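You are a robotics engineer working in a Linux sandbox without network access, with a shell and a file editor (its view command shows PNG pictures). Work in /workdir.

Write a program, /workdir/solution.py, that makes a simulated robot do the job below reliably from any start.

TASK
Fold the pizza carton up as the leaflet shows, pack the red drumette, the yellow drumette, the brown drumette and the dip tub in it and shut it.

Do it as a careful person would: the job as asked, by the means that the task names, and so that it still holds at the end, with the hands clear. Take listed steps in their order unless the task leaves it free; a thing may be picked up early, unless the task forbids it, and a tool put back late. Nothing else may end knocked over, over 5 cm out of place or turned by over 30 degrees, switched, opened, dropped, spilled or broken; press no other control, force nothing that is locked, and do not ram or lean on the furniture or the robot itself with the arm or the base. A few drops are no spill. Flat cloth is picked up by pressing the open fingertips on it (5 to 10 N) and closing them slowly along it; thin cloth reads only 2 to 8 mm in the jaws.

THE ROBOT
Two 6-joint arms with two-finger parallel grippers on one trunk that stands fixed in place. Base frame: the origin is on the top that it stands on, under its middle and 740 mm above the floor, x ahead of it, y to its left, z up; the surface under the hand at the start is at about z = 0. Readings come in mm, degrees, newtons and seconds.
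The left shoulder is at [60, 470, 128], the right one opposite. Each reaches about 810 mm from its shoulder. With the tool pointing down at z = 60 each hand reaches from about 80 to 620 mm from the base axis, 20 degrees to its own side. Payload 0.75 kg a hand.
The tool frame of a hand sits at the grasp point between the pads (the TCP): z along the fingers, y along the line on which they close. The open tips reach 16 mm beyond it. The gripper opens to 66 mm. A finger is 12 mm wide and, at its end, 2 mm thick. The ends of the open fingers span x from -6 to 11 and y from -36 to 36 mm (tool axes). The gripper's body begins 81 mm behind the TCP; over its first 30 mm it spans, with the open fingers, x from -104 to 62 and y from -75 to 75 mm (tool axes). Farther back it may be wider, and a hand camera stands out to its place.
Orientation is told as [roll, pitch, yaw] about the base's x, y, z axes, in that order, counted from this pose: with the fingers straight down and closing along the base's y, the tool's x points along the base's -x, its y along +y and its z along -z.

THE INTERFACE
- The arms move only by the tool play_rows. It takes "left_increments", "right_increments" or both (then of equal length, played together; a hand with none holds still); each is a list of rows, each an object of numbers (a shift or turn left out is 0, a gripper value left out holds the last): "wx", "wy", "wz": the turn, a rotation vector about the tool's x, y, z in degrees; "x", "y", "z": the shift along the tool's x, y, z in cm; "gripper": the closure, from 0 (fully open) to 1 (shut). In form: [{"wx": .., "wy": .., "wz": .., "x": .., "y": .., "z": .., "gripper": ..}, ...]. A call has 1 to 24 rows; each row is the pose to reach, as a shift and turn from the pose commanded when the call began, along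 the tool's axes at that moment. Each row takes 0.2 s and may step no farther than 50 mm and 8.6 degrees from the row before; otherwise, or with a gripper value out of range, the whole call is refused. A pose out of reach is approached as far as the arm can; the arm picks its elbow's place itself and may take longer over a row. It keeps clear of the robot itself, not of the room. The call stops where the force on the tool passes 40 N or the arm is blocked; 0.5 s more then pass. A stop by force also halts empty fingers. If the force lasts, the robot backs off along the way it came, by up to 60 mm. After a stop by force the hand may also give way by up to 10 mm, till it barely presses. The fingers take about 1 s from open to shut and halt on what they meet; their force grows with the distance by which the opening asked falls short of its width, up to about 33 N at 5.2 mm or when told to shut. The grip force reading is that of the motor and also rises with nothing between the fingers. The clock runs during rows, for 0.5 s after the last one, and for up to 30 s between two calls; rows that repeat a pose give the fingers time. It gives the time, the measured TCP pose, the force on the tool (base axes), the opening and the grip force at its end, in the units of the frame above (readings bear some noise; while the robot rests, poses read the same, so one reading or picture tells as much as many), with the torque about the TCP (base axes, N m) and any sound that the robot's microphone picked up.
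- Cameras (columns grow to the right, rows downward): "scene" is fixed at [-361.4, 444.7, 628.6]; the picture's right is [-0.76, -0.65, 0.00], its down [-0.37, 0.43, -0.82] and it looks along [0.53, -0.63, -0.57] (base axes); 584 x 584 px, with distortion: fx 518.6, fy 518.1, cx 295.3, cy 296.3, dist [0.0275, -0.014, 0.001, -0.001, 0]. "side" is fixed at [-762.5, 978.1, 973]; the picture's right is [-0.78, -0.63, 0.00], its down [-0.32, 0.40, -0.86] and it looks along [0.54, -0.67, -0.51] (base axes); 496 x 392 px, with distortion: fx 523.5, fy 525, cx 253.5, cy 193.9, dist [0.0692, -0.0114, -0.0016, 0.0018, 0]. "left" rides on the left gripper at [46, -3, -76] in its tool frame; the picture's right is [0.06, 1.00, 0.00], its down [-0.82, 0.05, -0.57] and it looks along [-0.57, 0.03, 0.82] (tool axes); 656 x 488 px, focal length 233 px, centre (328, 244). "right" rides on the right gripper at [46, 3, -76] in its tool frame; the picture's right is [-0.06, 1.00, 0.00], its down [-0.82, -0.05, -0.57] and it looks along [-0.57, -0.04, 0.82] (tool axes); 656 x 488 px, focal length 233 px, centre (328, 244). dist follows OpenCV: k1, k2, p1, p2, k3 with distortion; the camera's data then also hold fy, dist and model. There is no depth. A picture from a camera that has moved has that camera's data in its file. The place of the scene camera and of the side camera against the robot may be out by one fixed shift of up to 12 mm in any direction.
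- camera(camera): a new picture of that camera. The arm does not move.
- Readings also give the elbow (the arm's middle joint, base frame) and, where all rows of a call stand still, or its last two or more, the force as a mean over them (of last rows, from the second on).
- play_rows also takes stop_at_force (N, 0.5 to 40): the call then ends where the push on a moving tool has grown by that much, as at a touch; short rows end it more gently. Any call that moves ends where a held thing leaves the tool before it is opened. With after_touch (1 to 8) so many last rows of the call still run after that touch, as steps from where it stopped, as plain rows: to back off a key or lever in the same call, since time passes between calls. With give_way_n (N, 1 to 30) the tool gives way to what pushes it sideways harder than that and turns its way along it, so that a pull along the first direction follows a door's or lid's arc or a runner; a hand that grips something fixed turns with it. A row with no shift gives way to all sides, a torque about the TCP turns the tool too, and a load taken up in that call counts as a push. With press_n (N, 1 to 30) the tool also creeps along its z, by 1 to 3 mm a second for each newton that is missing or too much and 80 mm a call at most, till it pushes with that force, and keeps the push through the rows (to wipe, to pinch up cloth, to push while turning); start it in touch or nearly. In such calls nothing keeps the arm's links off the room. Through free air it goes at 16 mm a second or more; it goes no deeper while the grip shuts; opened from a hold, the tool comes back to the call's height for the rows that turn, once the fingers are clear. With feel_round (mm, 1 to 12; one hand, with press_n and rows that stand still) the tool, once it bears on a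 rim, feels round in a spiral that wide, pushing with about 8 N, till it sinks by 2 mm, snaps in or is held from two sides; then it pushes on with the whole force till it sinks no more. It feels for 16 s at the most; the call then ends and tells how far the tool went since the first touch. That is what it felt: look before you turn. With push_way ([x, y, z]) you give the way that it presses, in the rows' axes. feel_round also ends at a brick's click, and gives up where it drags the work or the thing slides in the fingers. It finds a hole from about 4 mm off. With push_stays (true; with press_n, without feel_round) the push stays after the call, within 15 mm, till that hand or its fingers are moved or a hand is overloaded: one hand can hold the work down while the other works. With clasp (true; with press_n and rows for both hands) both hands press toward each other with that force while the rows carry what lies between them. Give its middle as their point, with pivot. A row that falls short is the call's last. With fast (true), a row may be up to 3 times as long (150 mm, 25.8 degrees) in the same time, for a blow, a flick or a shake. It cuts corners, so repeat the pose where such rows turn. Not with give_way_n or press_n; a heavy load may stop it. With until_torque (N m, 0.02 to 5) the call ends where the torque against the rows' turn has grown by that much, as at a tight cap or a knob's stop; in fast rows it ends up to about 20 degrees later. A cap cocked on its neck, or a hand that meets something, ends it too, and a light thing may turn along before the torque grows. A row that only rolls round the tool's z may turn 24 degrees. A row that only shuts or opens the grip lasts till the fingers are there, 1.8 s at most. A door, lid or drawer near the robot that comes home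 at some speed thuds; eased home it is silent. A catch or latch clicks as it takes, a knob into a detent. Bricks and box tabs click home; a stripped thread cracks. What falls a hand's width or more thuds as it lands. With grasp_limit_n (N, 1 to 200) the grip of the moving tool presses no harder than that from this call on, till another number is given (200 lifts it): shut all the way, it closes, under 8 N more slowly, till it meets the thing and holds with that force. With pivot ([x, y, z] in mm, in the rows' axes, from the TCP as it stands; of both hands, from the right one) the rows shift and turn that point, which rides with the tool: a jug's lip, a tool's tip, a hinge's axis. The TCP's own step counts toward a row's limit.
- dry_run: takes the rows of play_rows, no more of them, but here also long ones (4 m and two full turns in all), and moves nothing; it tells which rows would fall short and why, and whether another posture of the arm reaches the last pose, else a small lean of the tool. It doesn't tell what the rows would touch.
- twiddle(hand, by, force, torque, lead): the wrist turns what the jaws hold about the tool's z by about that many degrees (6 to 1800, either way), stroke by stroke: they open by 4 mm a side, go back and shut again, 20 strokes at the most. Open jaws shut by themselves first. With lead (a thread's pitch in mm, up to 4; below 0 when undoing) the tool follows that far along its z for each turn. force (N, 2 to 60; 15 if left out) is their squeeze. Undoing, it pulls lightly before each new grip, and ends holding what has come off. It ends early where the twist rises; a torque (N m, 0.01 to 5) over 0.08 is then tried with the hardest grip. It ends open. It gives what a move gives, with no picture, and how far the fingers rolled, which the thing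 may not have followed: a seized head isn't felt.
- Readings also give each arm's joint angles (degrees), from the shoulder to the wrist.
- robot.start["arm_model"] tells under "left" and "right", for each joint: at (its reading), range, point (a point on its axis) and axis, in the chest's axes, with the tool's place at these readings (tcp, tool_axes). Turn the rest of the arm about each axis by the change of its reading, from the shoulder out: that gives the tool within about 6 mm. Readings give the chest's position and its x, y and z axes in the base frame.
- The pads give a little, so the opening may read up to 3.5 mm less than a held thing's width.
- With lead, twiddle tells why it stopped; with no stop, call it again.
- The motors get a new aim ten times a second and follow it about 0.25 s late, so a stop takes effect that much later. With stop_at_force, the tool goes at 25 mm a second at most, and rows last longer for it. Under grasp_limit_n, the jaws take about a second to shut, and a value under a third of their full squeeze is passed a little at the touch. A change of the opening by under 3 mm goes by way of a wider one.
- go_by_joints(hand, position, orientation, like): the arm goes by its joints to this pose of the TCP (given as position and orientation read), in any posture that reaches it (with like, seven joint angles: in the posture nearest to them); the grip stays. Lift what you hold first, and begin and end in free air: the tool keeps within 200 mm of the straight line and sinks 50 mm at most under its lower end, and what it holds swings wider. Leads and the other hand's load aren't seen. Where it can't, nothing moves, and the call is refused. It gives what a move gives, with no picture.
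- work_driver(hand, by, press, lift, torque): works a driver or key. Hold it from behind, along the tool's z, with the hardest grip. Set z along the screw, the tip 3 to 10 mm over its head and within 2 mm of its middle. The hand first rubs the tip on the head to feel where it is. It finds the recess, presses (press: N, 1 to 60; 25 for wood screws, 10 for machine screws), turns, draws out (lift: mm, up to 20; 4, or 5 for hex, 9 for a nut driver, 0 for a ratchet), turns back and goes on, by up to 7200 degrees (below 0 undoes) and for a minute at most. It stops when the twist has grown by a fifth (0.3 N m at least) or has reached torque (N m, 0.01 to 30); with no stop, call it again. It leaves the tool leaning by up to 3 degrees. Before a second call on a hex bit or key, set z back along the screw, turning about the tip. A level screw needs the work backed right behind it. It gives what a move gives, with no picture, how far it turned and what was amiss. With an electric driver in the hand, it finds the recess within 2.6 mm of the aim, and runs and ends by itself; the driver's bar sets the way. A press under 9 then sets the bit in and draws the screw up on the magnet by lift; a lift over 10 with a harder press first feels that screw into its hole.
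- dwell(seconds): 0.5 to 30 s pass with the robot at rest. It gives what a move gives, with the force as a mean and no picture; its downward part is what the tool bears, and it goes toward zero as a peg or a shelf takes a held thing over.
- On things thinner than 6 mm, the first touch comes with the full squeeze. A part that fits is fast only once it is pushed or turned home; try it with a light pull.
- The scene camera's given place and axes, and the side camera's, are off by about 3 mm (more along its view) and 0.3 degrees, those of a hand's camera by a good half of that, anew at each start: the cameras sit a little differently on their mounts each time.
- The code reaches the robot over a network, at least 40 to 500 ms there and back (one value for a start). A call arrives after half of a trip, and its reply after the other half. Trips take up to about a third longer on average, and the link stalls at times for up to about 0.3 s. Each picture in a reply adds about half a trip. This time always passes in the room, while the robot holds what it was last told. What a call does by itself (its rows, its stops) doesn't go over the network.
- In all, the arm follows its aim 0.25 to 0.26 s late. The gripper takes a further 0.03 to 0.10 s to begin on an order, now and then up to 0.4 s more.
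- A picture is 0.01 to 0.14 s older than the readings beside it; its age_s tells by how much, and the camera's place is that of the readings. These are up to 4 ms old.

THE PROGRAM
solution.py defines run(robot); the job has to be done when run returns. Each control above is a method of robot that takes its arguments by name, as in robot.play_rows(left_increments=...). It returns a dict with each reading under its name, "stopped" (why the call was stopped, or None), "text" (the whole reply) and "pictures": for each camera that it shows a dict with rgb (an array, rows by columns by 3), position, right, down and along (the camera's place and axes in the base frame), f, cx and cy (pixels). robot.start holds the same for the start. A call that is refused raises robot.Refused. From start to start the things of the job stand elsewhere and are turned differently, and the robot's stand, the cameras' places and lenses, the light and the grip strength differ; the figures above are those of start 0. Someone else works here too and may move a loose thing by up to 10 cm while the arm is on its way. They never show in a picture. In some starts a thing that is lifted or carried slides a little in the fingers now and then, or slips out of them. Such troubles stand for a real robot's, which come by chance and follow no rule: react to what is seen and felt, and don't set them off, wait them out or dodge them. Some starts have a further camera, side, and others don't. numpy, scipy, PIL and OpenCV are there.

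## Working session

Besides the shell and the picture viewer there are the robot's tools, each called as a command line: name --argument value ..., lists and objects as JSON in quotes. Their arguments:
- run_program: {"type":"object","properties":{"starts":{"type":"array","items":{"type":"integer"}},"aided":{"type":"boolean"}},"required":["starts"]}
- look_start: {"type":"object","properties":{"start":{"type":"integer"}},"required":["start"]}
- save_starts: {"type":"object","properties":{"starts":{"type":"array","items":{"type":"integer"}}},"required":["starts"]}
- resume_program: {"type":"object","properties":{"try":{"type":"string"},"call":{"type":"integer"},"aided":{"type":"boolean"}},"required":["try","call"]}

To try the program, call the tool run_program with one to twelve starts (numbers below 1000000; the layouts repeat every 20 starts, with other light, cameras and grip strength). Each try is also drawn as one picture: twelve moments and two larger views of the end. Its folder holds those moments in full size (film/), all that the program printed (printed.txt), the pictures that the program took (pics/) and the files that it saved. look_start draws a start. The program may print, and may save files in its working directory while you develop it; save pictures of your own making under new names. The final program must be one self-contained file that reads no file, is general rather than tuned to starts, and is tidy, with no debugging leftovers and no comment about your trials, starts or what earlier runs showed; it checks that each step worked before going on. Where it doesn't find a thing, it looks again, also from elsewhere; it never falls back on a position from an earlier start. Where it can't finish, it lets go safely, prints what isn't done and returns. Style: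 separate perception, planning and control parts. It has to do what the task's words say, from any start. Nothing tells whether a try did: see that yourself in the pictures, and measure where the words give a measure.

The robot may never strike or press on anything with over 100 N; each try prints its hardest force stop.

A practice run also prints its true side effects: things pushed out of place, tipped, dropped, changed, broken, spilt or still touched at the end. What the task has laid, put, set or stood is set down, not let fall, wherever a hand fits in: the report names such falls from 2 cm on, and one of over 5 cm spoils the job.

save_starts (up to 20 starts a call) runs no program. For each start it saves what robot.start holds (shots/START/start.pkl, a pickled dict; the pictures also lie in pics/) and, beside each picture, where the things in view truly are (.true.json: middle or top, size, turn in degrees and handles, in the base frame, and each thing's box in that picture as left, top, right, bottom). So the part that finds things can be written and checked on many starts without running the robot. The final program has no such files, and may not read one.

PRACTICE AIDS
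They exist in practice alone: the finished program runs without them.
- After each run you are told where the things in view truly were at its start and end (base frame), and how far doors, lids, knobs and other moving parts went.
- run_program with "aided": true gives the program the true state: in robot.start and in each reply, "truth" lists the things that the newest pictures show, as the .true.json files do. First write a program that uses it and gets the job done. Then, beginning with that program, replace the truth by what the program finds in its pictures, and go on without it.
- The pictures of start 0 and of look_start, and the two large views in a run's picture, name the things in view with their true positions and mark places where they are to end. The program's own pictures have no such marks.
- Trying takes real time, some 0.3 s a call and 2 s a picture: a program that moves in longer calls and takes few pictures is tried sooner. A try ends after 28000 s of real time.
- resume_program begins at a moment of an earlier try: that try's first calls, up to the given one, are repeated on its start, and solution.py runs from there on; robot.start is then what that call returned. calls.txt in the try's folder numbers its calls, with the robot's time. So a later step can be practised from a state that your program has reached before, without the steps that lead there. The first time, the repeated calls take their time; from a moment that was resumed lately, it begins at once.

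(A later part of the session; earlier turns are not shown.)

run_program --starts '[210,211,212,213,214,215,216,217,218,219]'

```text
start 210: the program ran to its end; ended at 1213 s after 631 calls; force stops 1, the hardest at 40 N; side effects: none; picture: runs/109_start210/film.png
truly, at the start (base frame, mm): pizza carton middle [72.0, -200.0, 2.0], turned 150.0 degrees; red drumette middle [313.0, 182.0, 18.0], turned -8.0 degrees; pizza carton inside top [71.0, -202.0, 3.0], turned 150.0 degrees; yellow drumette middle [309.0, 120.0, 19.0], turned 174.0 degrees; brown drumette middle [305.0, 59.0, 18.0], turned 0.0 degrees; dip tub middle [361.0, -101.0, 17.0], turned 12.0 degrees; oblong dish middle [309.0, 121.0, 6.0], turned -4.0 degrees; leaflet middle [547.0, -188.0, 133.0], turned -91.0 degrees; pizza carton left front ear middle [229.0, -162.0, 2.0], turned to -0.0 degrees (shut 90.0, open 0.0); pizza carton left side middle [172.0, -259.0, 2.0], turned to 0.0 degrees (shut 90.0, open 0.0); pizza carton inner wall middle [156.0, -58.0, 2.0], turned to -0.0 degrees (shut 90.0, open 0.0); pizza carton wall top middle [142.0, -81.0, 2.0], turned to -0.0 degrees (shut 90.0, open 0.0); pizza carton left back ear middle [116.0, -354.0, 2.0], turned to 0.0 degrees (shut 90.0, open 0.0); pizza carton front wall middle [128.0, -105.0, 2.0], turned to -0.0 degrees (shut 90.0, open 0.0); pizza carton right front ear middle [29.0, -45.0, 2.0], turned to -0.0 degrees (shut 90.0, open 0.0); pizza carton back wall middle [16.0, -296.0, 2.0], turned to -0.0 degrees (shut 90.0, open 0.0)
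truly, at the end (base frame, mm): pizza carton middle [241.0, -98.0, 2.0], turned 173.0 degrees; red drumette middle [289.0, -88.0, 17.0], turned -93.0 degrees; pizza carton inside top [240.0, -100.0, 3.0], turned 173.0 degrees; yellow drumette middle [242.0, -77.0, 18.0], turned 83.0 degrees; brown drumette middle [196.0, -74.0, 17.0], turned -96.0 degrees; dip tub middle [209.0, -144.0, 20.0], turned -116.0 degrees; oblong dish middle [309.0, 121.0, 6.0], turned -4.0 degrees; pizza carton wall top middle [250.0, -15.0, 50.0], turned to 90.4 degrees (shut 90.0, open 0.0); pizza carton right front ear middle [188.0, -8.0, 26.0], turned to 89.6 degrees (shut 90.0, open 0.0); pizza carton front wall middle [251.0, -12.0, 26.0], turned to 89.4 degrees (shut 90.0, open 0.0); pizza carton inner wall middle [250.0, -19.0, 26.0], turned to 88.8 degrees (shut 90.0, open 0.0); pizza carton lid flap middle [249.0, -23.0, 26.0], turned to 86.3 degrees (shut 90.0, open 0.0); pizza carton left front ear middle [312.0, -23.0, 26.0], turned to 89.6 degrees (shut 90.0, open 0.0)
truly, parts that move: pizza carton left front ear turns from 90 (shut) to 0 (open) degrees: -0 at the start, -0 to 121.1 on the way, 89.6 at the end; pizza carton left side turns from 90 (shut) to 0 (open) degrees: 0 at the start, 0 to 129.5 on the way, 89.4 at the end; pizza carton inner wall turns from 90 (shut) to 0 (open) degrees: -0 at the start, -0 to 110.4 on the way, 88.8 at the end; pizza carton wall top turns from 90 (shut) to 0 (open) degrees: -0 at the start, -0 to 98.2 on the way, 90.4 at the end; pizza carton left back ear turns from 90 (shut) to 0 (open) degrees: 0 at the start, 0 to 89.5 on the way, 89.4 at the end; pizza carton front wall turns from 90 (shut) to 0 (open) degrees: -0 at the start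, -1.8 to 98 on the way, 89.4 at the end; pizza carton right front ear turns from 90 (shut) to 0 (open) degrees: -0 at the start, -0.1 to 116 on the way, 89.6 at the end; pizza carton back wall turns from 90 (shut) to 0 (open) degrees: -0 at the start, -1.5 to 89 on the way, 87.8 at the end
right front ear: stopped in row 13 (left hand): the force on the tool passed its limit at 40 N (the readings are from after the stop); the commanded pose is now the measured one
yellow drumette: stopped in row 6 (left hand): the held thing left the tool; the commanded pose is now the measured one
The carton is folded, packed and shut.

start 211: the program ran to its end; ended at 1041 s after 559 calls; force stops 1, the hardest at 40 N; side effects: none; picture: runs/109_start211/film.png
truly, at the start (base frame, mm): pizza carton middle [43.0, -172.0, 2.0], turned 177.0 degrees; red drumette middle [285.0, 24.0, 18.0], turned 121.0 degrees; pizza carton inside top [43.0, -174.0, 3.0], turned 177.0 degrees; yellow drumette middle [336.0, 59.0, 19.0], turned -57.0 degrees; brown drumette middle [385.0, 95.0, 18.0], turned 129.0 degrees; dip tub middle [275.0, -108.0, 17.0], turned -31.0 degrees; oblong dish middle [335.0, 59.0, 6.0], turned 125.0 degrees; pizza carton left front ear middle [165.0, -66.0, 2.0], turned to -0.0 degrees (shut 90.0, open 0.0); leaflet middle [508.0, -286.0, 133.0], turned -84.0 degrees; pizza carton left side middle [159.0, -178.0, 2.0], turned to 0.0 degrees (shut 90.0, open 0.0); pizza carton inner wall middle [52.0, -7.0, 2.0], turned to 0.0 degrees (shut 90.0, open 0.0); pizza carton wall top middle [51.0, -34.0, 2.0], turned to -0.0 degrees (shut 90.0, open 0.0); pizza carton front wall middle [49.0, -62.0, 2.0], turned to -0.0 degrees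 (shut 90.0, open 0.0); pizza carton left back ear middle [153.0, -289.0, 2.0], turned to 0.0 degrees (shut 90.0, open 0.0); pizza carton left lid wing middle [137.0, -397.0, 2.0], turned to 0.0 degrees (shut 90.0, open 0.0); pizza carton back wall middle [38.0, -283.0, 2.0], turned to -0.0 degrees (shut 90.0, open 0.0)
truly, at the end (base frame, mm): pizza carton middle [147.0, -111.0, 2.0], turned -149.0 degrees; red drumette middle [174.0, -66.0, 17.0], turned -60.0 degrees; pizza carton inside top [148.0, -113.0, 3.0], turned -149.0 degrees; yellow drumette middle [132.0, -90.0, 18.0], turned 124.0 degrees; brown drumette middle [93.0, -115.0, 17.0], turned 121.0 degrees; dip tub middle [151.0, -165.0, 20.0], turned 119.0 degrees; oblong dish middle [335.0, 59.0, 6.0], turned 125.0 degrees; pizza carton left front ear middle [158.0, -8.0, 26.0], turned to 89.6 degrees (shut 90.0, open 0.0); pizza carton wall top middle [104.0, -40.0, 50.0], turned to 87.5 degrees (shut 90.0, open 0.0)
truly, parts that move: pizza carton left front ear turns from 90 (shut) to 0 (open) degrees: -0 at the start, -0 to 130.6 on the way, 89.6 at the end; pizza carton left side turns from 90 (shut) to 0 (open) degrees: 0 at the start, 0 to 132.2 on the way, 89.4 at the end; pizza carton inner wall turns from 90 (shut) to 0 (open) degrees: 0 at the start, 0 to 110.7 on the way, 91.6 at the end; pizza carton wall top turns from 90 (shut) to 0 (open) degrees: -0 at the start, -0.1 to 98.5 on the way, 87.5 at the end; pizza carton front wall turns from 90 (shut) to 0 (open) degrees: -0 at the start, -0 to 98.2 on the way, 89.4 at the end; pizza carton left back ear turns from 90 (shut) to 0 (open) degrees: 0 at the start, -0.1 to 90.8 on the way, 89.4 at the end; pizza carton left lid wing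 turns from 90 (shut) to 0 (open) degrees: 0 at the start, 0 to 172 on the way, 95.6 at the end; pizza carton back wall turns from 90 (shut) to 0 (open) degrees: -0 at the start, -0.5 to 90.4 on the way, 87.4 at the end
left side: stopped in row 5 (right hand): the force on the tool passed its limit at 40 N (the readings are from after the stop); the commanded pose is now the measured one
The carton is folded, packed and shut.

start 212: the program ran to its end; ended at 1322 s after 639 calls; force stops 0; side effects: none; picture: runs/109_start212/film.png
truly, at the start (base frame, mm): pizza carton middle [93.0, -258.0, 2.0], turned 160.0 degrees; red drumette middle [281.0, 227.0, 18.0], turned -9.0 degrees; pizza carton inside top [92.0, -260.0, 3.0], turned 160.0 degrees; yellow drumette middle [276.0, 165.0, 19.0], turned 173.0 degrees; brown drumette middle [271.0, 104.0, 18.0], turned -1.0 degrees; dip tub middle [339.0, -183.0, 17.0], turned 67.0 degrees; leaflet middle [505.0, -333.0, 133.0], turned -87.0 degrees; oblong dish middle [276.0, 166.0, 6.0], turned -5.0 degrees; pizza carton inner wall middle [149.0, -103.0, 2.0], turned to 0.0 degrees (shut 90.0, open 0.0); pizza carton left side middle [202.0, -298.0, 2.0], turned to 0.0 degrees (shut 90.0, open 0.0); pizza carton left front ear middle [240.0, -192.0, 2.0], turned to -0.0 degrees (shut 90.0, open 0.0); pizza carton wall top middle [140.0, -128.0, 2.0], turned to -0.0 degrees (shut 90.0, open 0.0); pizza carton left back ear middle [164.0, -401.0, 2.0], turned to 0.0 degrees (shut 90.0, open 0.0); pizza carton front wall middle [131.0, -154.0, 2.0], turned to -0.0 degrees (shut 90.0, open 0.0); pizza carton right front ear middle [23.0, -113.0, 2.0], turned to -0.0 degrees (shut 90.0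, open 0.0); pizza carton back wall middle [55.0, -362.0, 2.0], turned to -0.0 degrees (shut 90.0, open 0.0)
truly, at the end (base frame, mm): pizza carton middle [239.0, -83.0, 2.0], turned -180.0 degrees; red drumette middle [284.0, -130.0, 12.0], turned -117.0 degrees; pizza carton inside top [239.0, -84.0, 3.0], turned -180.0 degrees; yellow drumette middle [236.0, -53.0, 18.0], turned 92.0 degrees; brown drumette middle [189.0, -68.0, 17.0], turned -88.0 degrees; dip tub middle [212.0, -127.0, 20.0], turned 126.0 degrees; oblong dish middle [275.0, 172.0, 6.0], turned -5.0 degrees; pizza carton wall top middle [239.0, 1.0, 50.0], turned to 88.4 degrees (shut 90.0, open 0.0); pizza carton front wall middle [239.0, 4.0, 26.0], turned to 89.4 degrees (shut 90.0, open 0.0); pizza carton right front ear middle [176.0, 1.0, 26.0], turned to 89.6 degrees (shut 90.0, open 0.0); pizza carton inner wall middle [239.0, -3.0, 26.0], turned to 90.8 degrees (shut 90.0, open 0.0); pizza carton lid flap middle [239.0, -7.0, 26.0], turned to 87.4 degrees (shut 90.0, open 0.0); pizza carton left front ear middle [301.0, 1.0, 26.0], turned to 89.6 degrees (shut 90.0, open 0.0)
truly, parts that move: pizza carton inner wall turns from 90 (shut) to 0 (open) degrees: 0 at the start, 0 to 109.9 on the way, 90.8 at the end; pizza carton left side turns from 90 (shut) to 0 (open) degrees: 0 at the start, 0 to 130.8 on the way, 89.3 at the end; pizza carton left front ear turns from 90 (shut) to 0 (open) degrees: -0 at the start, -0.2 to 120.9 on the way, 89.6 at the end; pizza carton wall top turns from 90 (shut) to 0 (open) degrees: -0 at the start, -0 to 98.3 on the way, 88.4 at the end; pizza carton left back ear turns from 90 (shut) to 0 (open) degrees: 0 at the start, -0.2 to 89.7 on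 the way, 89.7 at the end; pizza carton front wall turns from 90 (shut) to 0 (open) degrees: -0 at the start, -0 to 99.2 on the way, 89.4 at the end; pizza carton right front ear turns from 90 (shut) to 0 (open) degrees: -0 at the start, -0.2 to 118.5 on the way, 89.6 at the end; pizza carton back wall turns from 90 (shut) to 0 (open) degrees: -0 at the start, -0.6 to 89.8 on the way, 88.8 at the end
red drumette: stopped in row 19 (left hand): the held thing left the tool; the commanded pose is now the measured one
red drumette: stopped in row 5 (left hand): the force on the tool changed by as much as was asked; the commanded pose now lies on the row's line, as far along as the tool got
red drumette: stopped in row 11 (left hand): the held thing left the tool; the commanded pose is now the measured one
yellow drumette: stopped in row 6 (left hand): the held thing left the tool; the commanded pose is now the measured one
dip tub: the dip tub needs another grip
The carton is folded, packed and shut.

start 213: the program ran to its end; ended at 1317 s after 637 calls; force stops 0; side effects: none; picture: runs/109_start213/film.png
truly, at the start (base frame, mm): pizza carton middle [61.0, -238.0, 2.0], turned -177.0 degrees; red drumette middle [313.0, 77.0, 18.0], turned 18.0 degrees; pizza carton inside top [61.0, -240.0, 3.0], turned -177.0 degrees; yellow drumette middle [336.0, 19.0, 19.0], turned -160.0 degrees; brown drumette middle [360.0, -37.0, 18.0], turned 26.0 degrees; dip tub middle [142.0, 21.0, 17.0], turned -104.0 degrees; oblong dish middle [336.0, 20.0, 6.0], turned 22.0 degrees; pizza carton left front ear middle [171.0, -120.0, 2.0], turned to -0.0 degrees (shut 90.0, open 0.0); leaflet middle [413.0, -375.0, 133.0], turned -88.0 degrees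; pizza carton inner wall middle [54.0, -73.0, 2.0], turned to 0.0 degrees (shut 90.0, open 0.0); pizza carton left side middle [177.0, -233.0, 2.0], turned to 0.0 degrees (shut 90.0, open 0.0); pizza carton wall top middle [55.0, -100.0, 2.0], turned to -0.0 degrees (shut 90.0, open 0.0); pizza carton front wall middle [56.0, -127.0, 2.0], turned to -0.0 degrees (shut 90.0, open 0.0); pizza carton left back ear middle [182.0, -343.0, 2.0], turned to 0.0 degrees (shut 90.0, open 0.0); pizza carton left lid wing middle [177.0, -452.0, 2.0], turned to 0.0 degrees (shut 90.0, open 0.0); pizza carton back wall middle [66.0, -349.0, 2.0], turned to -0.0 degrees (shut 90.0, open 0.0)
truly, at the end (base frame, mm): pizza carton middle [121.0, 133.0, 2.0], turned -32.0 degrees; red drumette middle [68.0, 134.0, 17.0], turned 60.0 degrees; pizza carton inside top [122.0, 135.0, 3.0], turned -32.0 degrees; yellow drumette middle [107.0, 109.0, 18.0], turned -125.0 degrees; brown drumette middle [148.0, 90.0, 17.0], turned 60.0 degrees; dip tub middle [168.0, 159.0, 20.0], turned 75.0 degrees; pizza carton back wall middle [167.0, 207.0, 26.0], turned to 88.3 degrees (shut 90.0, open 0.0); pizza carton left back ear middle [110.0, 238.0, 26.0], turned to 89.5 degrees (shut 90.0, open 0.0); pizza carton right back ear middle [220.0, 170.0, 26.0], turned to 89.5 degrees (shut 90.0, open 0.0); pizza carton lid middle [124.0, 139.0, 47.0], turned to 93.9 degrees (shut 90.0, open 0.0); pizza carton left lid wing middle [51.0, 182.0, 28.0], turned to 95.7 degrees (shut 90.0, open 0.0); pizza carton left side middle [43.0, 182.0, 26.0], turned to 89.5 degrees (shut 90.0, open 0.0); pizza carton right lid wing middle [195.0, 92.0, 28.0], turned to 97.0 degrees (shut 90.0, open 0.0); pizza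 carton right side middle [199.0, 85.0, 26.0], turned to 89.5 degrees (shut 90.0, open 0.0); pizza carton wall top middle [77.0, 62.0, 50.0], turned to 90.1 degrees (shut 90.0, open 0.0); pizza carton inner wall middle [79.0, 66.0, 26.0], turned to 89.1 degrees (shut 90.0, open 0.0)
truly, parts that move: pizza carton left front ear turns from 90 (shut) to 0 (open) degrees: -0 at the start, -0.3 to 121.9 on the way, 89.6 at the end; pizza carton inner wall turns from 90 (shut) to 0 (open) degrees: 0 at the start, 0 to 108.8 on the way, 89.1 at the end; pizza carton left side turns from 90 (shut) to 0 (open) degrees: 0 at the start, 0 to 132.5 on the way, 89.5 at the end; pizza carton wall top turns from 90 (shut) to 0 (open) degrees: -0 at the start, -0 to 98.6 on the way, 90.1 at the end; pizza carton front wall turns from 90 (shut) to 0 (open) degrees: -0 at the start, -0 to 96.3 on the way, 89.4 at the end; pizza carton left back ear turns from 90 (shut) to 0 (open) degrees: 0 at the start, -0.5 to 89.6 on the way, 89.5 at the end; pizza carton left lid wing turns from 90 (shut) to 0 (open) degrees: 0 at the start, 0 to 172 on the way, 95.7 at the end; pizza carton back wall turns from 90 (shut) to 0 (open) degrees: -0 at the start, -0.3 to 89.9 on the way, 88.3 at the end
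left wing: the left hand finds nothing to rest on
The carton is folded, packed and shut.

start 214: the program ran to its end; ended at 1093 s after 583 calls; force stops 0; side effects: none; picture: runs/109_start214/film.png
truly, at the start (base frame, mm): pizza carton middle [33.0, -179.0, 2.0], turned -154.0 degrees; red drumette middle [297.0, 79.0, 18.0], turned -2.0 degrees; pizza carton inside top [34.0, -181.0, 3.0], turned -154.0 degrees; yellow drumette middle [299.0, 17.0, 19.0], turned -180.0 degrees; brown drumette middle [301.0, -44.0, 18.0], turned 6.0 degrees; dip tub middle [356.0, -218.0, 17.0], turned -150.0 degrees; pizza carton left lid wing middle [224.0, -330.0, 2.0], turned to 0.0 degrees (shut 90.0, open 0.0); leaflet middle [541.0, -208.0, 133.0], turned -86.0 degrees; pizza carton lid flap middle [172.0, -464.0, 2.0], turned to 0.0 degrees (shut 90.0, open 0.0); pizza carton left back ear middle [185.0, -228.0, 2.0], turned to 0.0 degrees (shut 90.0, open 0.0); pizza carton lid middle [128.0, -373.0, 2.0], turned to 0.0 degrees (shut 90.0, open 0.0); pizza carton back wall middle [82.0, -279.0, 2.0], turned to -0.0 degrees (shut 90.0, open 0.0); pizza carton right lid wing middle [35.0, -423.0, 2.0], turned to 0.0 degrees (shut 90.0, open 0.0); pizza carton left side middle [137.0, -128.0, 2.0], turned to 0.0 degrees (shut 90.0, open 0.0); pizza carton right back ear middle [-22.0, -329.0, 2.0], turned to 0.0 degrees (shut 90.0, open 0.0)
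truly, at the end (base frame, mm): pizza carton middle [133.0, -129.0, 2.0], turned -148.0 degrees; red drumette middle [162.0, -87.0, 17.0], turned -56.0 degrees; pizza carton inside top [134.0, -131.0, 3.0], turned -148.0 degrees; yellow drumette middle [120.0, -109.0, 18.0], turned 121.0 degrees; brown drumette middle [81.0, -136.0, 17.0], turned -56.0 degrees; oblong dish middle [299.0, 18.0, 6.0], turned 2.0 degrees; pizza carton left front ear middle [142.0, -25.0, 26.0], turned to 89.6 degrees (shut 90.0, open 0.0)
truly, parts that move: pizza carton left lid wing turns from 90 (shut) to 0 (open) degrees: 0 at the start, 0 to 172 on the way, 95.9 at the end; pizza carton lid flap turns from 90 (shut) to 0 (open) degrees: 0 at the start, 0 to 112.2 on the way, 86.8 at the end; pizza carton left back ear turns from 90 (shut) to 0 (open) degrees: 0 at the start, -0.5 to 91.1 on the way, 89.5 at the end; pizza carton lid turns from 90 (shut) to 0 (open) degrees: 0 at the start, -0.9 to 93.2 on the way, 93.2 at the end; pizza carton back wall turns from 90 (shut) to 0 (open) degrees: -0 at the start, -1.4 to 90 on the way, 88.8 at the end; pizza carton right lid wing turns from 90 (shut) to 0 (open) degrees: 0 at the start, 0 to 172 on the way, 94.1 at the end; pizza carton left side turns from 90 (shut) to 0 (open) degrees: 0 at the start, 0 to 130.9 on the way, 89.4 at the end; pizza carton right back ear turns from 90 (shut) to 0 (open) degrees: 0 at the start, -0.6 to 89.5 on the way, 89.5 at the end
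lid: there is no room for it
The carton is folded, packed and shut.

start 215: the program ran to its end; ended at 1260 s after 599 calls; force stops 0; side effects: none; picture: runs/109_start215/film.png
truly, at the start (base frame, mm): pizza carton middle [120.0, -146.0, 2.0], turned 179.0 degrees; red drumette middle [356.0, 182.0, 18.0], turned -121.0 degrees; pizza carton inside top [120.0, -148.0, 3.0], turned 179.0 degrees; yellow drumette middle [301.0, 210.0, 19.0], turned 61.0 degrees; brown drumette middle [246.0, 237.0, 18.0], turned -113.0 degrees; dip tub middle [334.0, -21.0, 17.0], turned 69.0 degrees; pizza carton left front ear middle [237.0, -35.0, 2.0], turned to -0.0 degrees (shut 90.0, open 0.0); pizza carton left side middle [235.0, -148.0, 2.0], turned to 0.0 degrees (shut 90.0, open 0.0); oblong dish middle [301.0, 210.0, 6.0], turned -117.0 degrees; leaflet middle [372.0, -322.0, 133.0], turned -90.0 degrees; pizza carton left back ear middle [233.0, -258.0, 2.0], turned to 0.0 degrees (shut 90.0, open 0.0); pizza carton front wall middle [122.0, -35.0, 2.0], turned to -0.0 degrees (shut 90.0, open 0.0); pizza carton wall top middle [122.0, -8.0, 2.0], turned to -0.0 degrees (shut 90.0, open 0.0); pizza carton inner wall middle [122.0, 19.0, 2.0], turned to 0.0 degrees (shut 90.0, open 0.0); pizza carton back wall middle [118.0, -257.0, 2.0], turned to -0.0 degrees (shut 90.0, open 0.0); pizza carton left lid wing middle [221.0, -367.0, 2.0], turned to 0.0 degrees (shut 90.0, open 0.0)
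truly, at the end (base frame, mm): pizza carton middle [222.0, -5.0, 2.0], turned 129.0 degrees; red drumette middle [266.0, -28.0, 17.0], turned -142.0 degrees; pizza carton inside top [221.0, -6.0, 3.0], turned 129.0 degrees; yellow drumette middle [244.0, 12.0, 18.0], turned 39.0 degrees; brown drumette middle [210.0, 43.0, 17.0], turned -140.0 degrees; dip tub middle [169.0, -19.0, 20.0], turned -41.0 degrees; oblong dish middle [301.0, 210.0, 6.0], turned -117.0 degrees; pizza carton right side middle [164.0, 66.0, 26.0], turned to 89.2 degrees (shut 90.0, open 0.0); pizza carton right lid wing middle [167.0, 60.0, 30.0], turned to 94.3 degrees (shut 90.0, open 0.0); pizza carton wall top middle [287.0, 48.0, 50.0], turned to 90.5 degrees (shut 90.0, open 0.0); pizza carton front wall middle [290.0, 50.0, 26.0], turned to 89.4 degrees (shut 90.0, open 0.0); pizza carton inner wall middle [284.0, 45.0, 26.0], turned to 88.6 degrees (shut 90.0, open 0.0); pizza carton lid flap middle [282.0, 43.0, 27.0], turned to 89.3 degrees (shut 90.0, open 0.0); pizza carton lid middle [219.0, -8.0, 48.0], turned to 90.9 degrees (shut 90.0, open 0.0); leaflet middle [372.0, -322.0, 133.0], turned -90.0 degrees; pizza carton right back ear middle [117.0, -8.0, 26.0], turned to 89.6 degrees (shut 90.0, open 0.0)
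truly, parts that move: pizza carton left front ear turns from 90 (shut) to 0 (open) degrees: -0 at the start, -0.3 to 125.3 on the way, 89.6 at the end; pizza carton left side turns from 90 (shut) to 0 (open) degrees: 0 at the start, 0 to 132.6 on the way, 89.2 at the end; pizza carton left back ear turns from 90 (shut) to 0 (open) degrees: 0 at the start, -0.7 to 89.7 on the way, 89.6 at the end; pizza carton front wall turns from 90 (shut) to 0 (open) degrees: -0 at the start, -0.1 to 97.5 on the way, 89.4 at the end; pizza carton wall top turns from 90 (shut) to 0 (open) degrees: -0 at the start, -0 to 97.8 on the way, 90.5 at the end; pizza carton inner wall turns from 90 (shut) to 0 (open) degrees: 0 at the start, 0 to 108.7 on the way, 88.6 at the end; pizza carton back wall turns from 90 (shut) to 0 (open) degrees: -0 at the start, -1.5 to 90.1 on the way, 89.9 at the end; pizza carton left lid wing turns from 90 (shut) to 0 (open) degrees: 0 at the start, 0 to 172 on the way, 94.6 at the end
The carton is folded, packed and shut.

start 216: the program ran to its end; ended at 1048 s after 566 calls; force stops 2, the hardest at 42 N; side effects: none; picture: runs/109_start216/film.png
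truly, at the start (base frame, mm): pizza carton middle [82.0, -183.0, 2.0], turned -170.0 degrees; red drumette middle [34.0, 135.0, 18.0], turned 107.0 degrees; pizza carton inside top [82.0, -185.0, 3.0], turned -170.0 degrees; yellow drumette middle [92.0, 157.0, 19.0], turned -71.0 degrees; brown drumette middle [149.0, 179.0, 18.0], turned 115.0 degrees; dip tub middle [286.0, -81.0, 17.0], turned -131.0 degrees; leaflet middle [515.0, -137.0, 133.0], turned -88.0 degrees; pizza carton left front ear middle [177.0, -53.0, 2.0], turned to -0.0 degrees (shut 90.0, open 0.0); pizza carton left side middle [196.0, -164.0, 2.0], turned to 0.0 degrees (shut 90.0, open 0.0); pizza carton left back ear middle [214.0, -273.0, 2.0], turned to 0.0 degrees (shut 90.0, open 0.0); oblong dish middle [92.0, 157.0, 6.0], turned 111.0 degrees; pizza carton inner wall middle [55.0, -21.0, 2.0], turned to 0.0 degrees (shut 90.0, open 0.0); pizza carton left lid wing middle [222.0, -382.0, 2.0], turned to 0.0 degrees (shut 90.0, open 0.0); pizza carton wall top middle [59.0, -47.0, 2.0], turned to -0.0 degrees (shut 90.0, open 0.0); pizza carton front wall middle [64.0, -74.0, 2.0], turned to -0.0 degrees (shut 90.0, open 0.0); pizza carton back wall middle [100.0, -293.0, 2.0], turned to -0.0 degrees (shut 90.0, open 0.0)
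truly, at the end (base frame, mm): pizza carton middle [278.0, -34.0, 2.0], turned -171.0 degrees; red drumette middle [322.0, -6.0, 17.0], turned -83.0 degrees; pizza carton inside top [279.0, -35.0, 3.0], turned -171.0 degrees; yellow drumette middle [276.0, -10.0, 18.0], turned 100.0 degrees; brown drumette middle [229.0, -17.0, 17.0], turned 98.0 degrees; oblong dish middle [92.0, 157.0, 6.0], turned 111.0 degrees; pizza carton wall top middle [265.0, 49.0, 50.0], turned to 89.5 degrees (shut 90.0, open 0.0); pizza carton front wall middle [265.0, 52.0, 26.0], turned to 89.4 degrees (shut 90.0, open 0.0); pizza carton inner wall middle [266.0, 45.0, 26.0], turned to 89.6 degrees (shut 90.0, open 0.0); pizza carton right front ear middle [204.0, 39.0, 26.0], turned to 89.6 degrees (shut 90.0, open 0.0); pizza carton lid flap middle [266.0, 42.0, 24.0], turned to 88.5 degrees (shut 90.0, open 0.0); pizza carton left front ear middle [327.0, 58.0, 26.0], turned to 89.6 degrees (shut 90.0, open 0.0); pizza carton lid middle [279.0, -38.0, 47.0], turned to 91.7 degrees (shut 90.0, open 0.0)
truly, parts that move: pizza carton left front ear turns from 90 (shut) to 0 (open) degrees: -0 at the start, -0.2 to 122.5 on the way, 89.6 at the end; pizza carton left side turns from 90 (shut) to 0 (open) degrees: 0 at the start, 0 to 132.7 on the way, 89.4 at the end; pizza carton left back ear turns from 90 (shut) to 0 (open) degrees: 0 at the start, -0.6 to 90 on the way, 89.8 at the end; pizza carton inner wall turns from 90 (shut) to 0 (open) degrees: 0 at the start, 0 to 110.4 on the way, 89.6 at the end; pizza carton left lid wing turns from 90 (shut) to 0 (open) degrees: 0 at the start, 0 to 172 on the way, 95.6 at the end; pizza carton wall top turns from 90 (shut) to 0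 (open) degrees: -0 at the start, -0 to 98.5 on the way, 89.5 at the end; pizza carton front wall turns from 90 (shut) to 0 (open) degrees: -0 at the start, -0.1 to 98.1 on the way, 89.4 at the end; pizza carton back wall turns from 90 (shut) to 0 (open) degrees: -0 at the start, -0.3 to 90.5 on the way, 90.3 at the end
right side: stopped in row 2 (right hand): the force on the tool passed its limit at 42 N (the readings are from after the stop); the commanded pose is now the measured one
right side: stopped in row 3 (right hand): the force on the tool passed its limit at 40 N (the readings are from after the stop); the commanded pose is now the measured one
The carton is folded, packed and shut.

start 217: the program ran to its end; ended at 1026 s after 574 calls; force stops 0; side effects: none; picture: runs/109_start217/film.png
truly, at the start (base frame, mm): pizza carton middle [142.0, -191.0, 2.0], turned -159.0 degrees; red drumette middle [309.0, 193.0, 18.0], turned -4.0 degrees; pizza carton inside top [143.0, -193.0, 3.0], turned -159.0 degrees; yellow drumette middle [309.0, 130.0, 19.0], turned 178.0 degrees; brown drumette middle [310.0, 70.0, 18.0], turned 4.0 degrees; dip tub middle [354.0, -98.0, 17.0], turned -83.0 degrees; oblong dish middle [310.0, 131.0, 6.0], turned 0.0 degrees; pizza carton left front ear middle [211.0, -45.0, 2.0], turned to -0.0 degrees (shut 90.0, open 0.0); pizza carton left side middle [251.0, -150.0, 2.0], turned to 0.0 degrees (shut 90.0, open 0.0); pizza carton left back ear middle [289.0, -254.0, 2.0], turned to 0.0 degrees (shut 90.0, open 0.0); leaflet middle [525.0, -262.0, 133.0], turned -99.0 degrees; pizza carton back wall middle [181.0, -295.0, 2.0], turned to -0.0 degrees (shut 90.0, open 0.0); pizza carton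 left lid wing middle [319.0, -359.0, 2.0], turned to 0.0 degrees (shut 90.0, open 0.0); pizza carton inner wall middle [84.0, -37.0, 2.0], turned to 0.0 degrees (shut 90.0, open 0.0); pizza carton wall top middle [94.0, -62.0, 2.0], turned to -0.0 degrees (shut 90.0, open 0.0); pizza carton front wall middle [103.0, -88.0, 2.0], turned to -0.0 degrees (shut 90.0, open 0.0)
truly, at the end (base frame, mm): pizza carton middle [252.0, -87.0, 2.0], turned -180.0 degrees; red drumette middle [298.0, -70.0, 17.0], turned -88.0 degrees; pizza carton inside top [252.0, -89.0, 3.0], turned -180.0 degrees; yellow drumette middle [252.0, -64.0, 18.0], turned 92.0 degrees; brown drumette middle [204.0, -64.0, 17.0], turned -92.0 degrees; dip tub middle [228.0, -134.0, 20.0], turned -22.0 degrees; oblong dish middle [310.0, 131.0, 6.0], turned 0.0 degrees; pizza carton wall top middle [251.0, -4.0, 50.0], turned to 89.6 degrees (shut 90.0, open 0.0); pizza carton front wall middle [251.0, -1.0, 26.0], turned to 89.4 degrees (shut 90.0, open 0.0); pizza carton right front ear middle [189.0, -4.0, 26.0], turned to 89.6 degrees (shut 90.0, open 0.0); pizza carton inner wall middle [252.0, -8.0, 26.0], turned to 89.5 degrees (shut 90.0, open 0.0); pizza carton lid flap middle [252.0, -11.0, 26.0], turned to 88.3 degrees (shut 90.0, open 0.0); pizza carton left front ear middle [314.0, -4.0, 26.0], turned to 89.6 degrees (shut 90.0, open 0.0)
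truly, parts that move: pizza carton left front ear turns from 90 (shut) to 0 (open) degrees: -0 at the start, -0 to 124 on the way, 89.6 at the end; pizza carton left side turns from 90 (shut) to 0 (open) degrees: 0 at the start, 0 to 131.1 on the way, 89.3 at the end; pizza carton left back ear turns from 90 (shut) to 0 (open) degrees: 0 at the start, -0.2 to 89.8 on the way, 89.5 at the end; pizza carton back wall turns from 90 (shut) to 0 (open) degrees: -0 at the start, -0.8 to 90.3 on the way, 89.5 at the end; pizza carton left lid wing turns from 90 (shut) to 0 (open) degrees: 0 at the start, 0 to 172 on the way, 92.1 at the end; pizza carton inner wall turns from 90 (shut) to 0 (open) degrees: 0 at the start, 0 to 110 on the way, 89.5 at the end; pizza carton wall top turns from 90 (shut) to 0 (open) degrees: -0 at the start, -0 to 98 on the way, 89.6 at the end; pizza carton front wall turns from 90 (shut) to 0 (open) degrees: -0 at the start, -0 to 99.3 on the way, 89.4 at the end
The carton is folded, packed and shut.

start 218: the program ran to its end; ended at 1199 s after 641 calls; force stops 0; side effects: none; picture: runs/109_start218/film.png
truly, at the start (base frame, mm): pizza carton middle [-1.0, -258.0, 2.0], turned 175.0 degrees; red drumette middle [356.0, 200.0, 18.0], turned -117.0 degrees; pizza carton inside top [-1.0, -260.0, 3.0], turned 175.0 degrees; yellow drumette middle [299.0, 224.0, 19.0], turned 65.0 degrees; brown drumette middle [242.0, 248.0, 18.0], turned -109.0 degrees; dip tub middle [375.0, -7.0, 17.0], turned 20.0 degrees; oblong dish middle [299.0, 224.0, 6.0], turned -113.0 degrees; leaflet middle [332.0, -347.0, 133.0], turned -87.0 degrees; pizza carton left front ear middle [125.0, -157.0, 2.0], turned to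 -0.0 degrees (shut 90.0, open 0.0); pizza carton left side middle [114.0, -269.0, 2.0], turned to 0.0 degrees (shut 90.0, open 0.0); pizza carton wall top middle [12.0, -121.0, 2.0], turned to -0.0 degrees (shut 90.0, open 0.0); pizza carton inner wall middle [15.0, -94.0, 2.0], turned to 0.0 degrees (shut 90.0, open 0.0); pizza carton front wall middle [9.0, -148.0, 2.0], turned to -0.0 degrees (shut 90.0, open 0.0); pizza carton left back ear middle [104.0, -379.0, 2.0], turned to 0.0 degrees (shut 90.0, open 0.0)
truly, at the end (base frame, mm): pizza carton middle [209.0, -32.0, 2.0], turned 21.0 degrees; red drumette middle [176.0, -74.0, 17.0], turned 107.0 degrees; pizza carton inside top [209.0, -30.0, 3.0], turned 21.0 degrees; yellow drumette middle [218.0, -60.0, 18.0], turned -71.0 degrees; brown drumette middle [264.0, -44.0, 17.0], turned -71.0 degrees; dip tub middle [216.0, 18.0, 20.0], turned 131.0 degrees; oblong dish middle [299.0, 224.0, 6.0], turned -113.0 degrees; pizza carton right back ear middle [241.0, 69.0, 26.0], turned to 89.4 degrees (shut 90.0, open 0.0); pizza carton back wall middle [179.0, 50.0, 26.0], turned to 88.1 degrees (shut 90.0, open 0.0); leaflet middle [332.0, -347.0, 133.0], turned -87.0 degrees; pizza carton left back ear middle [119.0, 24.0, 26.0], turned to 89.4 degrees (shut 90.0, open 0.0); pizza carton right lid wing middle [288.0, 2.0, 28.0], turned to 93.7 degrees (shut 90.0, open 0.0); pizza carton right side middle [295.0, 0.0, 26.0], turned to 89.4 degrees (shut 90.0, open 0.0); pizza carton lid middle [207.0, -26.0, 47.0], turned to 93.7 degrees (shut 90.0, open 0.0)
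truly, parts that move: pizza carton left front ear turns from 90 (shut) to 0 (open) degrees: -0 at the start, -0.4 to 126 on the way, 89.6 at the end; pizza carton left side turns from 90 (shut) to 0 (open) degrees: 0 at the start, 0 to 133.8 on the way, 89.4 at the end; pizza carton wall top turns from 90 (shut) to 0 (open) degrees: -0 at the start, -0 to 98.6 on the way, 87.9 at the end; pizza carton inner wall turns from 90 (shut) to 0 (open) degrees: 0 at the start, 0 to 110 on the way, 91.2 at the end; pizza carton front wall turns from 90 (shut) to 0 (open) degrees: -0 at the start, -0 to 97.2 on the way, 89.4 at the end; pizza carton left back ear turns from 90 (shut) to 0 (open) degrees: 0 at the start, -0.6 to 90.8 on the way, 89.4 at the end; pizza carton right side turns from 90 (shut) to 0 (open) degrees: 0 at the start, 0 to 131.6 on the way, 89.4 at the end; pizza carton right front ear turns from 90 (shut) to 0 (open) degrees: -0 at the start, -0.2 to 118.9 on the way, 89.6 at the end
brown drumette: the brown drumette isn't where it was
The carton is folded, packed and shut.

start 219: the program ran to its end; ended at 1531 s after 774 calls; force stops 0; side effects: none; picture: runs/109_start219/film.png
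truly, at the start (base frame, mm): pizza carton middle [110.0, -187.0, 2.0], turned 155.0 degrees; red drumette middle [52.0, 216.0, 18.0], turned 47.0 degrees; pizza carton inside top [110.0, -188.0, 3.0], turned 155.0 degrees; yellow drumette middle [100.0, 176.0, 19.0], turned -131.0 degrees; brown drumette middle [147.0, 138.0, 18.0], turned 55.0 degrees; dip tub middle [372.0, 60.0, 17.0], turned 156.0 degrees; pizza carton left front ear middle [262.0, -133.0, 2.0], turned to -0.0 degrees (shut 90.0, open 0.0); pizza carton inner wall middle [180.0, -37.0, 2.0], turned to 0.0 degrees (shut 90.0, open 0.0); pizza carton wall top middle [168.0, -61.0, 2.0], turned to -0.0 degrees (shut 90.0, open 0.0); pizza carton front wall middle [157.0, -86.0, 2.0], turned to -0.0 degrees (shut 90.0, open 0.0); leaflet middle [395.0, -232.0, 133.0], turned -91.0 degrees; pizza carton left side middle [215.0, -235.0, 2.0], turned to 0.0 degrees (shut 90.0, open 0.0); pizza carton right front ear middle [53.0, -36.0, 2.0], turned to -0.0 degrees (shut 90.0, open 0.0); oblong dish middle [99.0, 177.0, 6.0], turned 51.0 degrees; pizza carton right side middle [5.0, -138.0, 2.0], turned to 0.0 degrees (shut 90.0, open 0.0); pizza carton left back ear middle [169.0, -335.0, 2.0], turned to 0.0 degrees (shut 90.0, open 0.0)
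truly, at the end (base frame, mm): pizza carton middle [317.0, 93.0, 2.0], turned 0.0 degrees; red drumette middle [271.0, 76.0, 17.0], turned 90.0 degrees; pizza carton inside top [317.0, 95.0, 3.0], turned 0.0 degrees; yellow drumette middle [318.0, 69.0, 18.0], turned -90.0 degrees; brown drumette middle [364.0, 73.0, 17.0], turned 90.0 degrees; dip tub middle [341.0, 138.0, 20.0], turned -173.0 degrees; pizza carton left back ear middle [252.0, 176.0, 26.0], turned to 89.5 degrees (shut 90.0, open 0.0); pizza carton back wall middle [317.0, 180.0, 26.0], turned to 88.7 degrees (shut 90.0, open 0.0); oblong dish middle [99.0, 187.0, 6.0], turned 34.0 degrees; pizza carton left lid wing middle [232.0, 96.0, 29.0], turned to 95.4 degrees (shut 90.0, open 0.0); pizza carton right back ear middle [381.0, 177.0, 26.0], turned to 89.5 degrees (shut 90.0, open 0.0); pizza carton lid middle [317.0, 99.0, 47.0], turned to 93.0 degrees (shut 90.0, open 0.0); pizza carton left side middle [225.0, 93.0, 26.0], turned to 89.4 degrees (shut 90.0, open 0.0); pizza carton right lid wing middle [402.0, 97.0, 29.0], turned to 94.5 degrees (shut 90.0, open 0.0); pizza carton right side middle [409.0, 93.0, 26.0], turned to 89.4 degrees (shut 90.0, open 0.0); pizza carton wall top middle [317.0, 9.0, 50.0], turned to 89.8 degrees (shut 90.0, open 0.0)
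truly, parts that move: pizza carton left front ear turns from 90 (shut) to 0 (open) degrees: -0 at the start, -0 to 131.1 on the way, 89.6 at the end; pizza carton inner wall turns from 90 (shut) to 0 (open) degrees: 0 at the start, 0 to 109 on the way, 89.3 at the end; pizza carton wall top turns from 90 (shut) to 0 (open) degrees: -0 at the start, -0 to 98.5 on the way, 89.8 at the end; pizza carton front wall turns from 90 (shut) to 0 (open) degrees: -0 at the start, -0 to 100.4 on the way, 89.4 at the end; pizza carton left side turns from 90 (shut) to 0 (open) degrees: 0 at the start, 0 to 124.3 on the way, 89.4 at the end; pizza carton right front ear turns from 90 (shut) to 0 (open) degrees: -0 at the start, -0.2 to 119.4 on the way, 89.6 at the end; pizza carton right side turns from 90 (shut) to 0 (open) degrees: 0 at the start, 0 to 131.5 on the way, 89.4 at the end; pizza carton left back ear turns from 90 (shut) to 0 (open) degrees: 0 at the start, 0 to 90.2 on the way, 89.5 at the end
The carton is folded, packed and shut.
```

View /workdir/runs/109_start214/film.png

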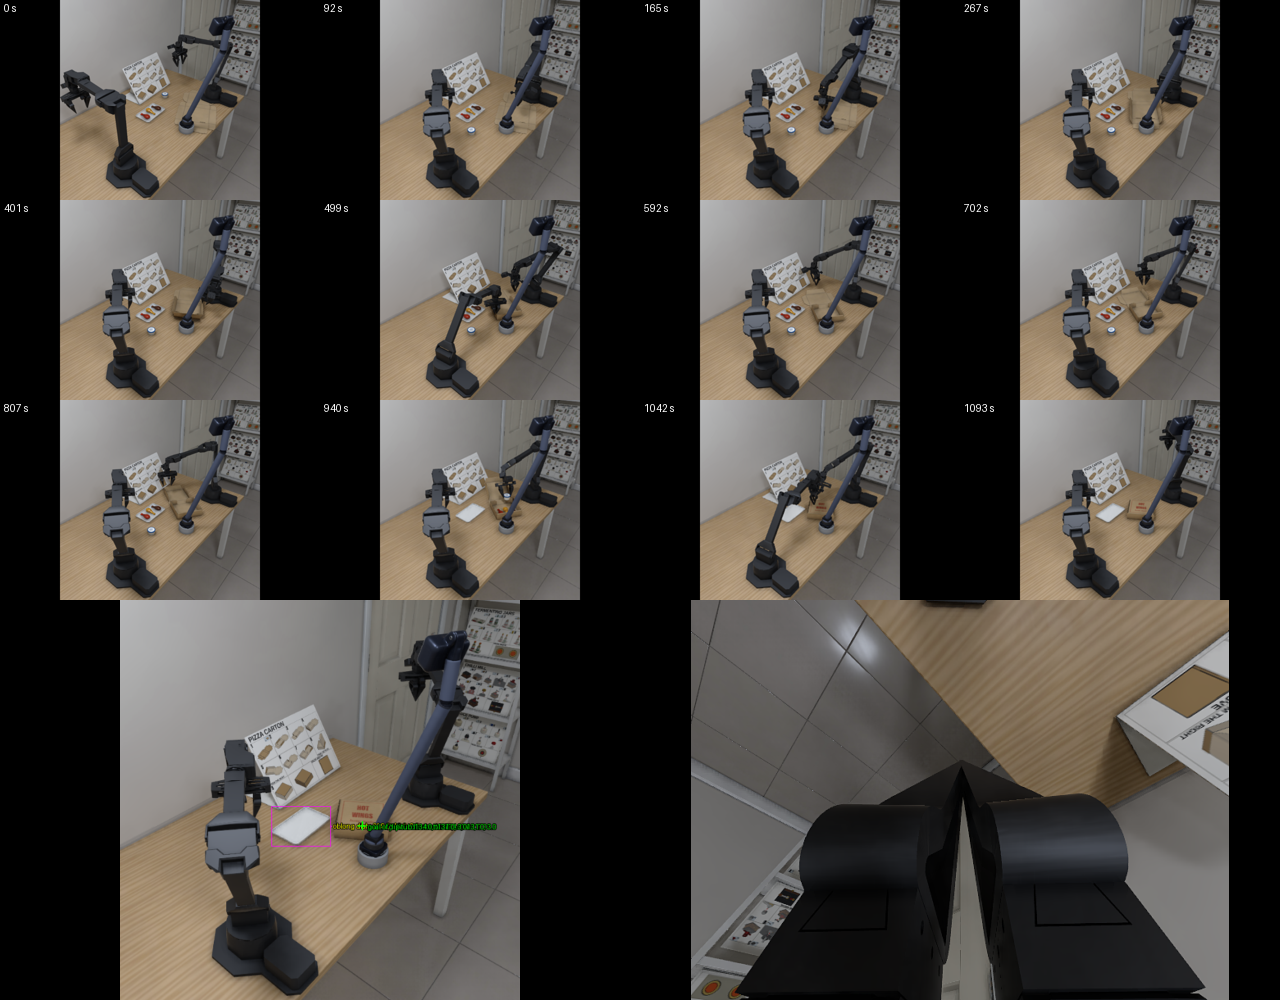

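View /workdir/runs/109_start216/film.png

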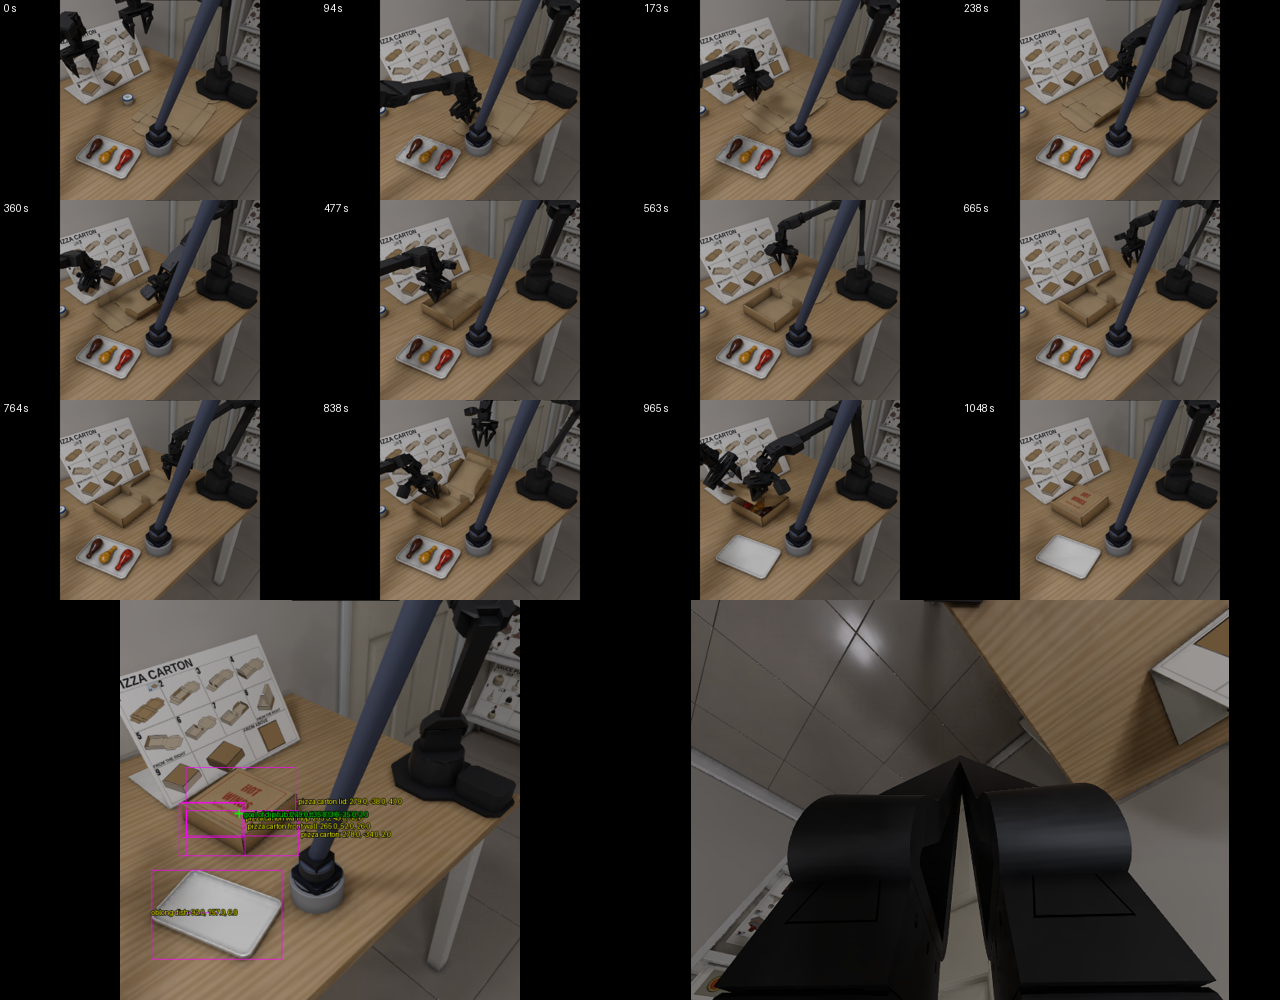

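View /workdir/runs/109_start212/film.png

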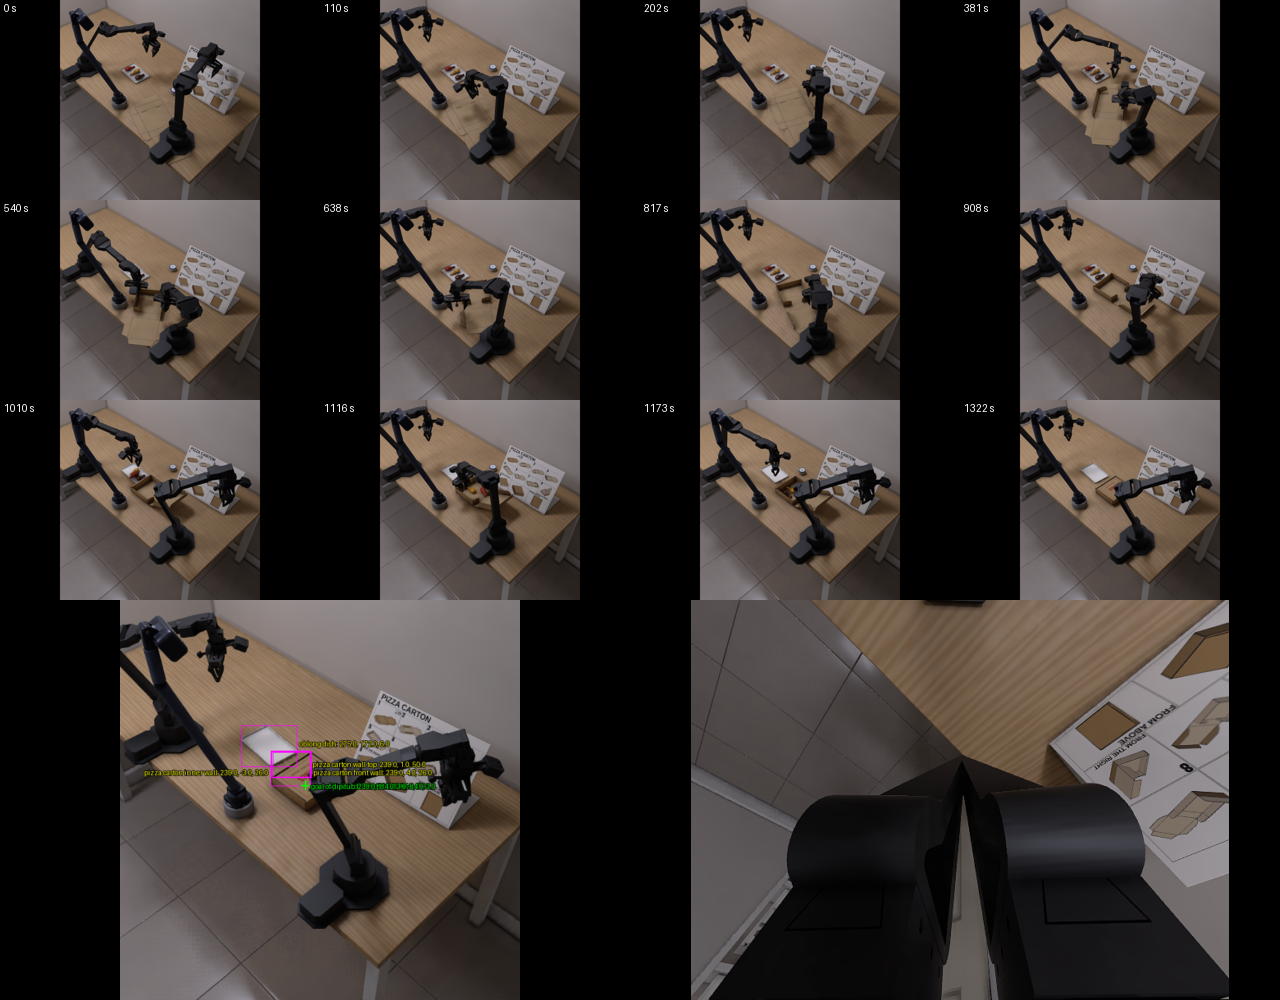

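```bash
cd /workdir && cmp solution.py tmp/v3.py && echo same; for s in 210 212 214 216; do echo == $s; ls runs/109_start$s | tr '\n' ' '; ls runs/109_start$s/film | tr '\n' ' '; ls runs/109_start$s/pics | wc -l; grep -i -n "thud\|left the tool" runs/109_start$s/calls.txt | cut -c1-220; done; for s in 211 213 215 217 218 219; do grep -i -c "thud" runs/109_start$s/calls.txt; done
```

```text
same
== 210
calls.txt film film.png pics printed.txt solution.py 00_0s.png 01_117s.png 02_204s.png 03_358s.png 04_483s.png 05_558s.png 06_698s.png 07_793s.png 08_857s.png 09_942s.png 10_1047s.png 11_1213s.png 370
== 212
calls.txt film film.png pics printed.txt solution.py 00_0s.png 01_110s.png 02_202s.png 03_381s.png 04_540s.png 05_638s.png 06_817s.png 07_908s.png 08_1010s.png 09_1116s.png 10_1173s.png 11_1322s.png 370
== 214
calls.txt film film.png pics printed.txt solution.py 00_0s.png 01_92s.png 02_165s.png 03_267s.png 04_401s.png 05_499s.png 06_592s.png 07_702s.png 08_807s.png 09_940s.png 10_1042s.png 11_1093s.png 338
== 216
calls.txt film film.png pics printed.txt solution.py 00_0s.png 01_94s.png 02_173s.png 03_238s.png 04_360s.png 05_477s.png 06_563s.png 07_665s.png 08_764s.png 09_838s.png 10_965s.png 11_1048s.png 312
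0
0
0
0
0
0
```

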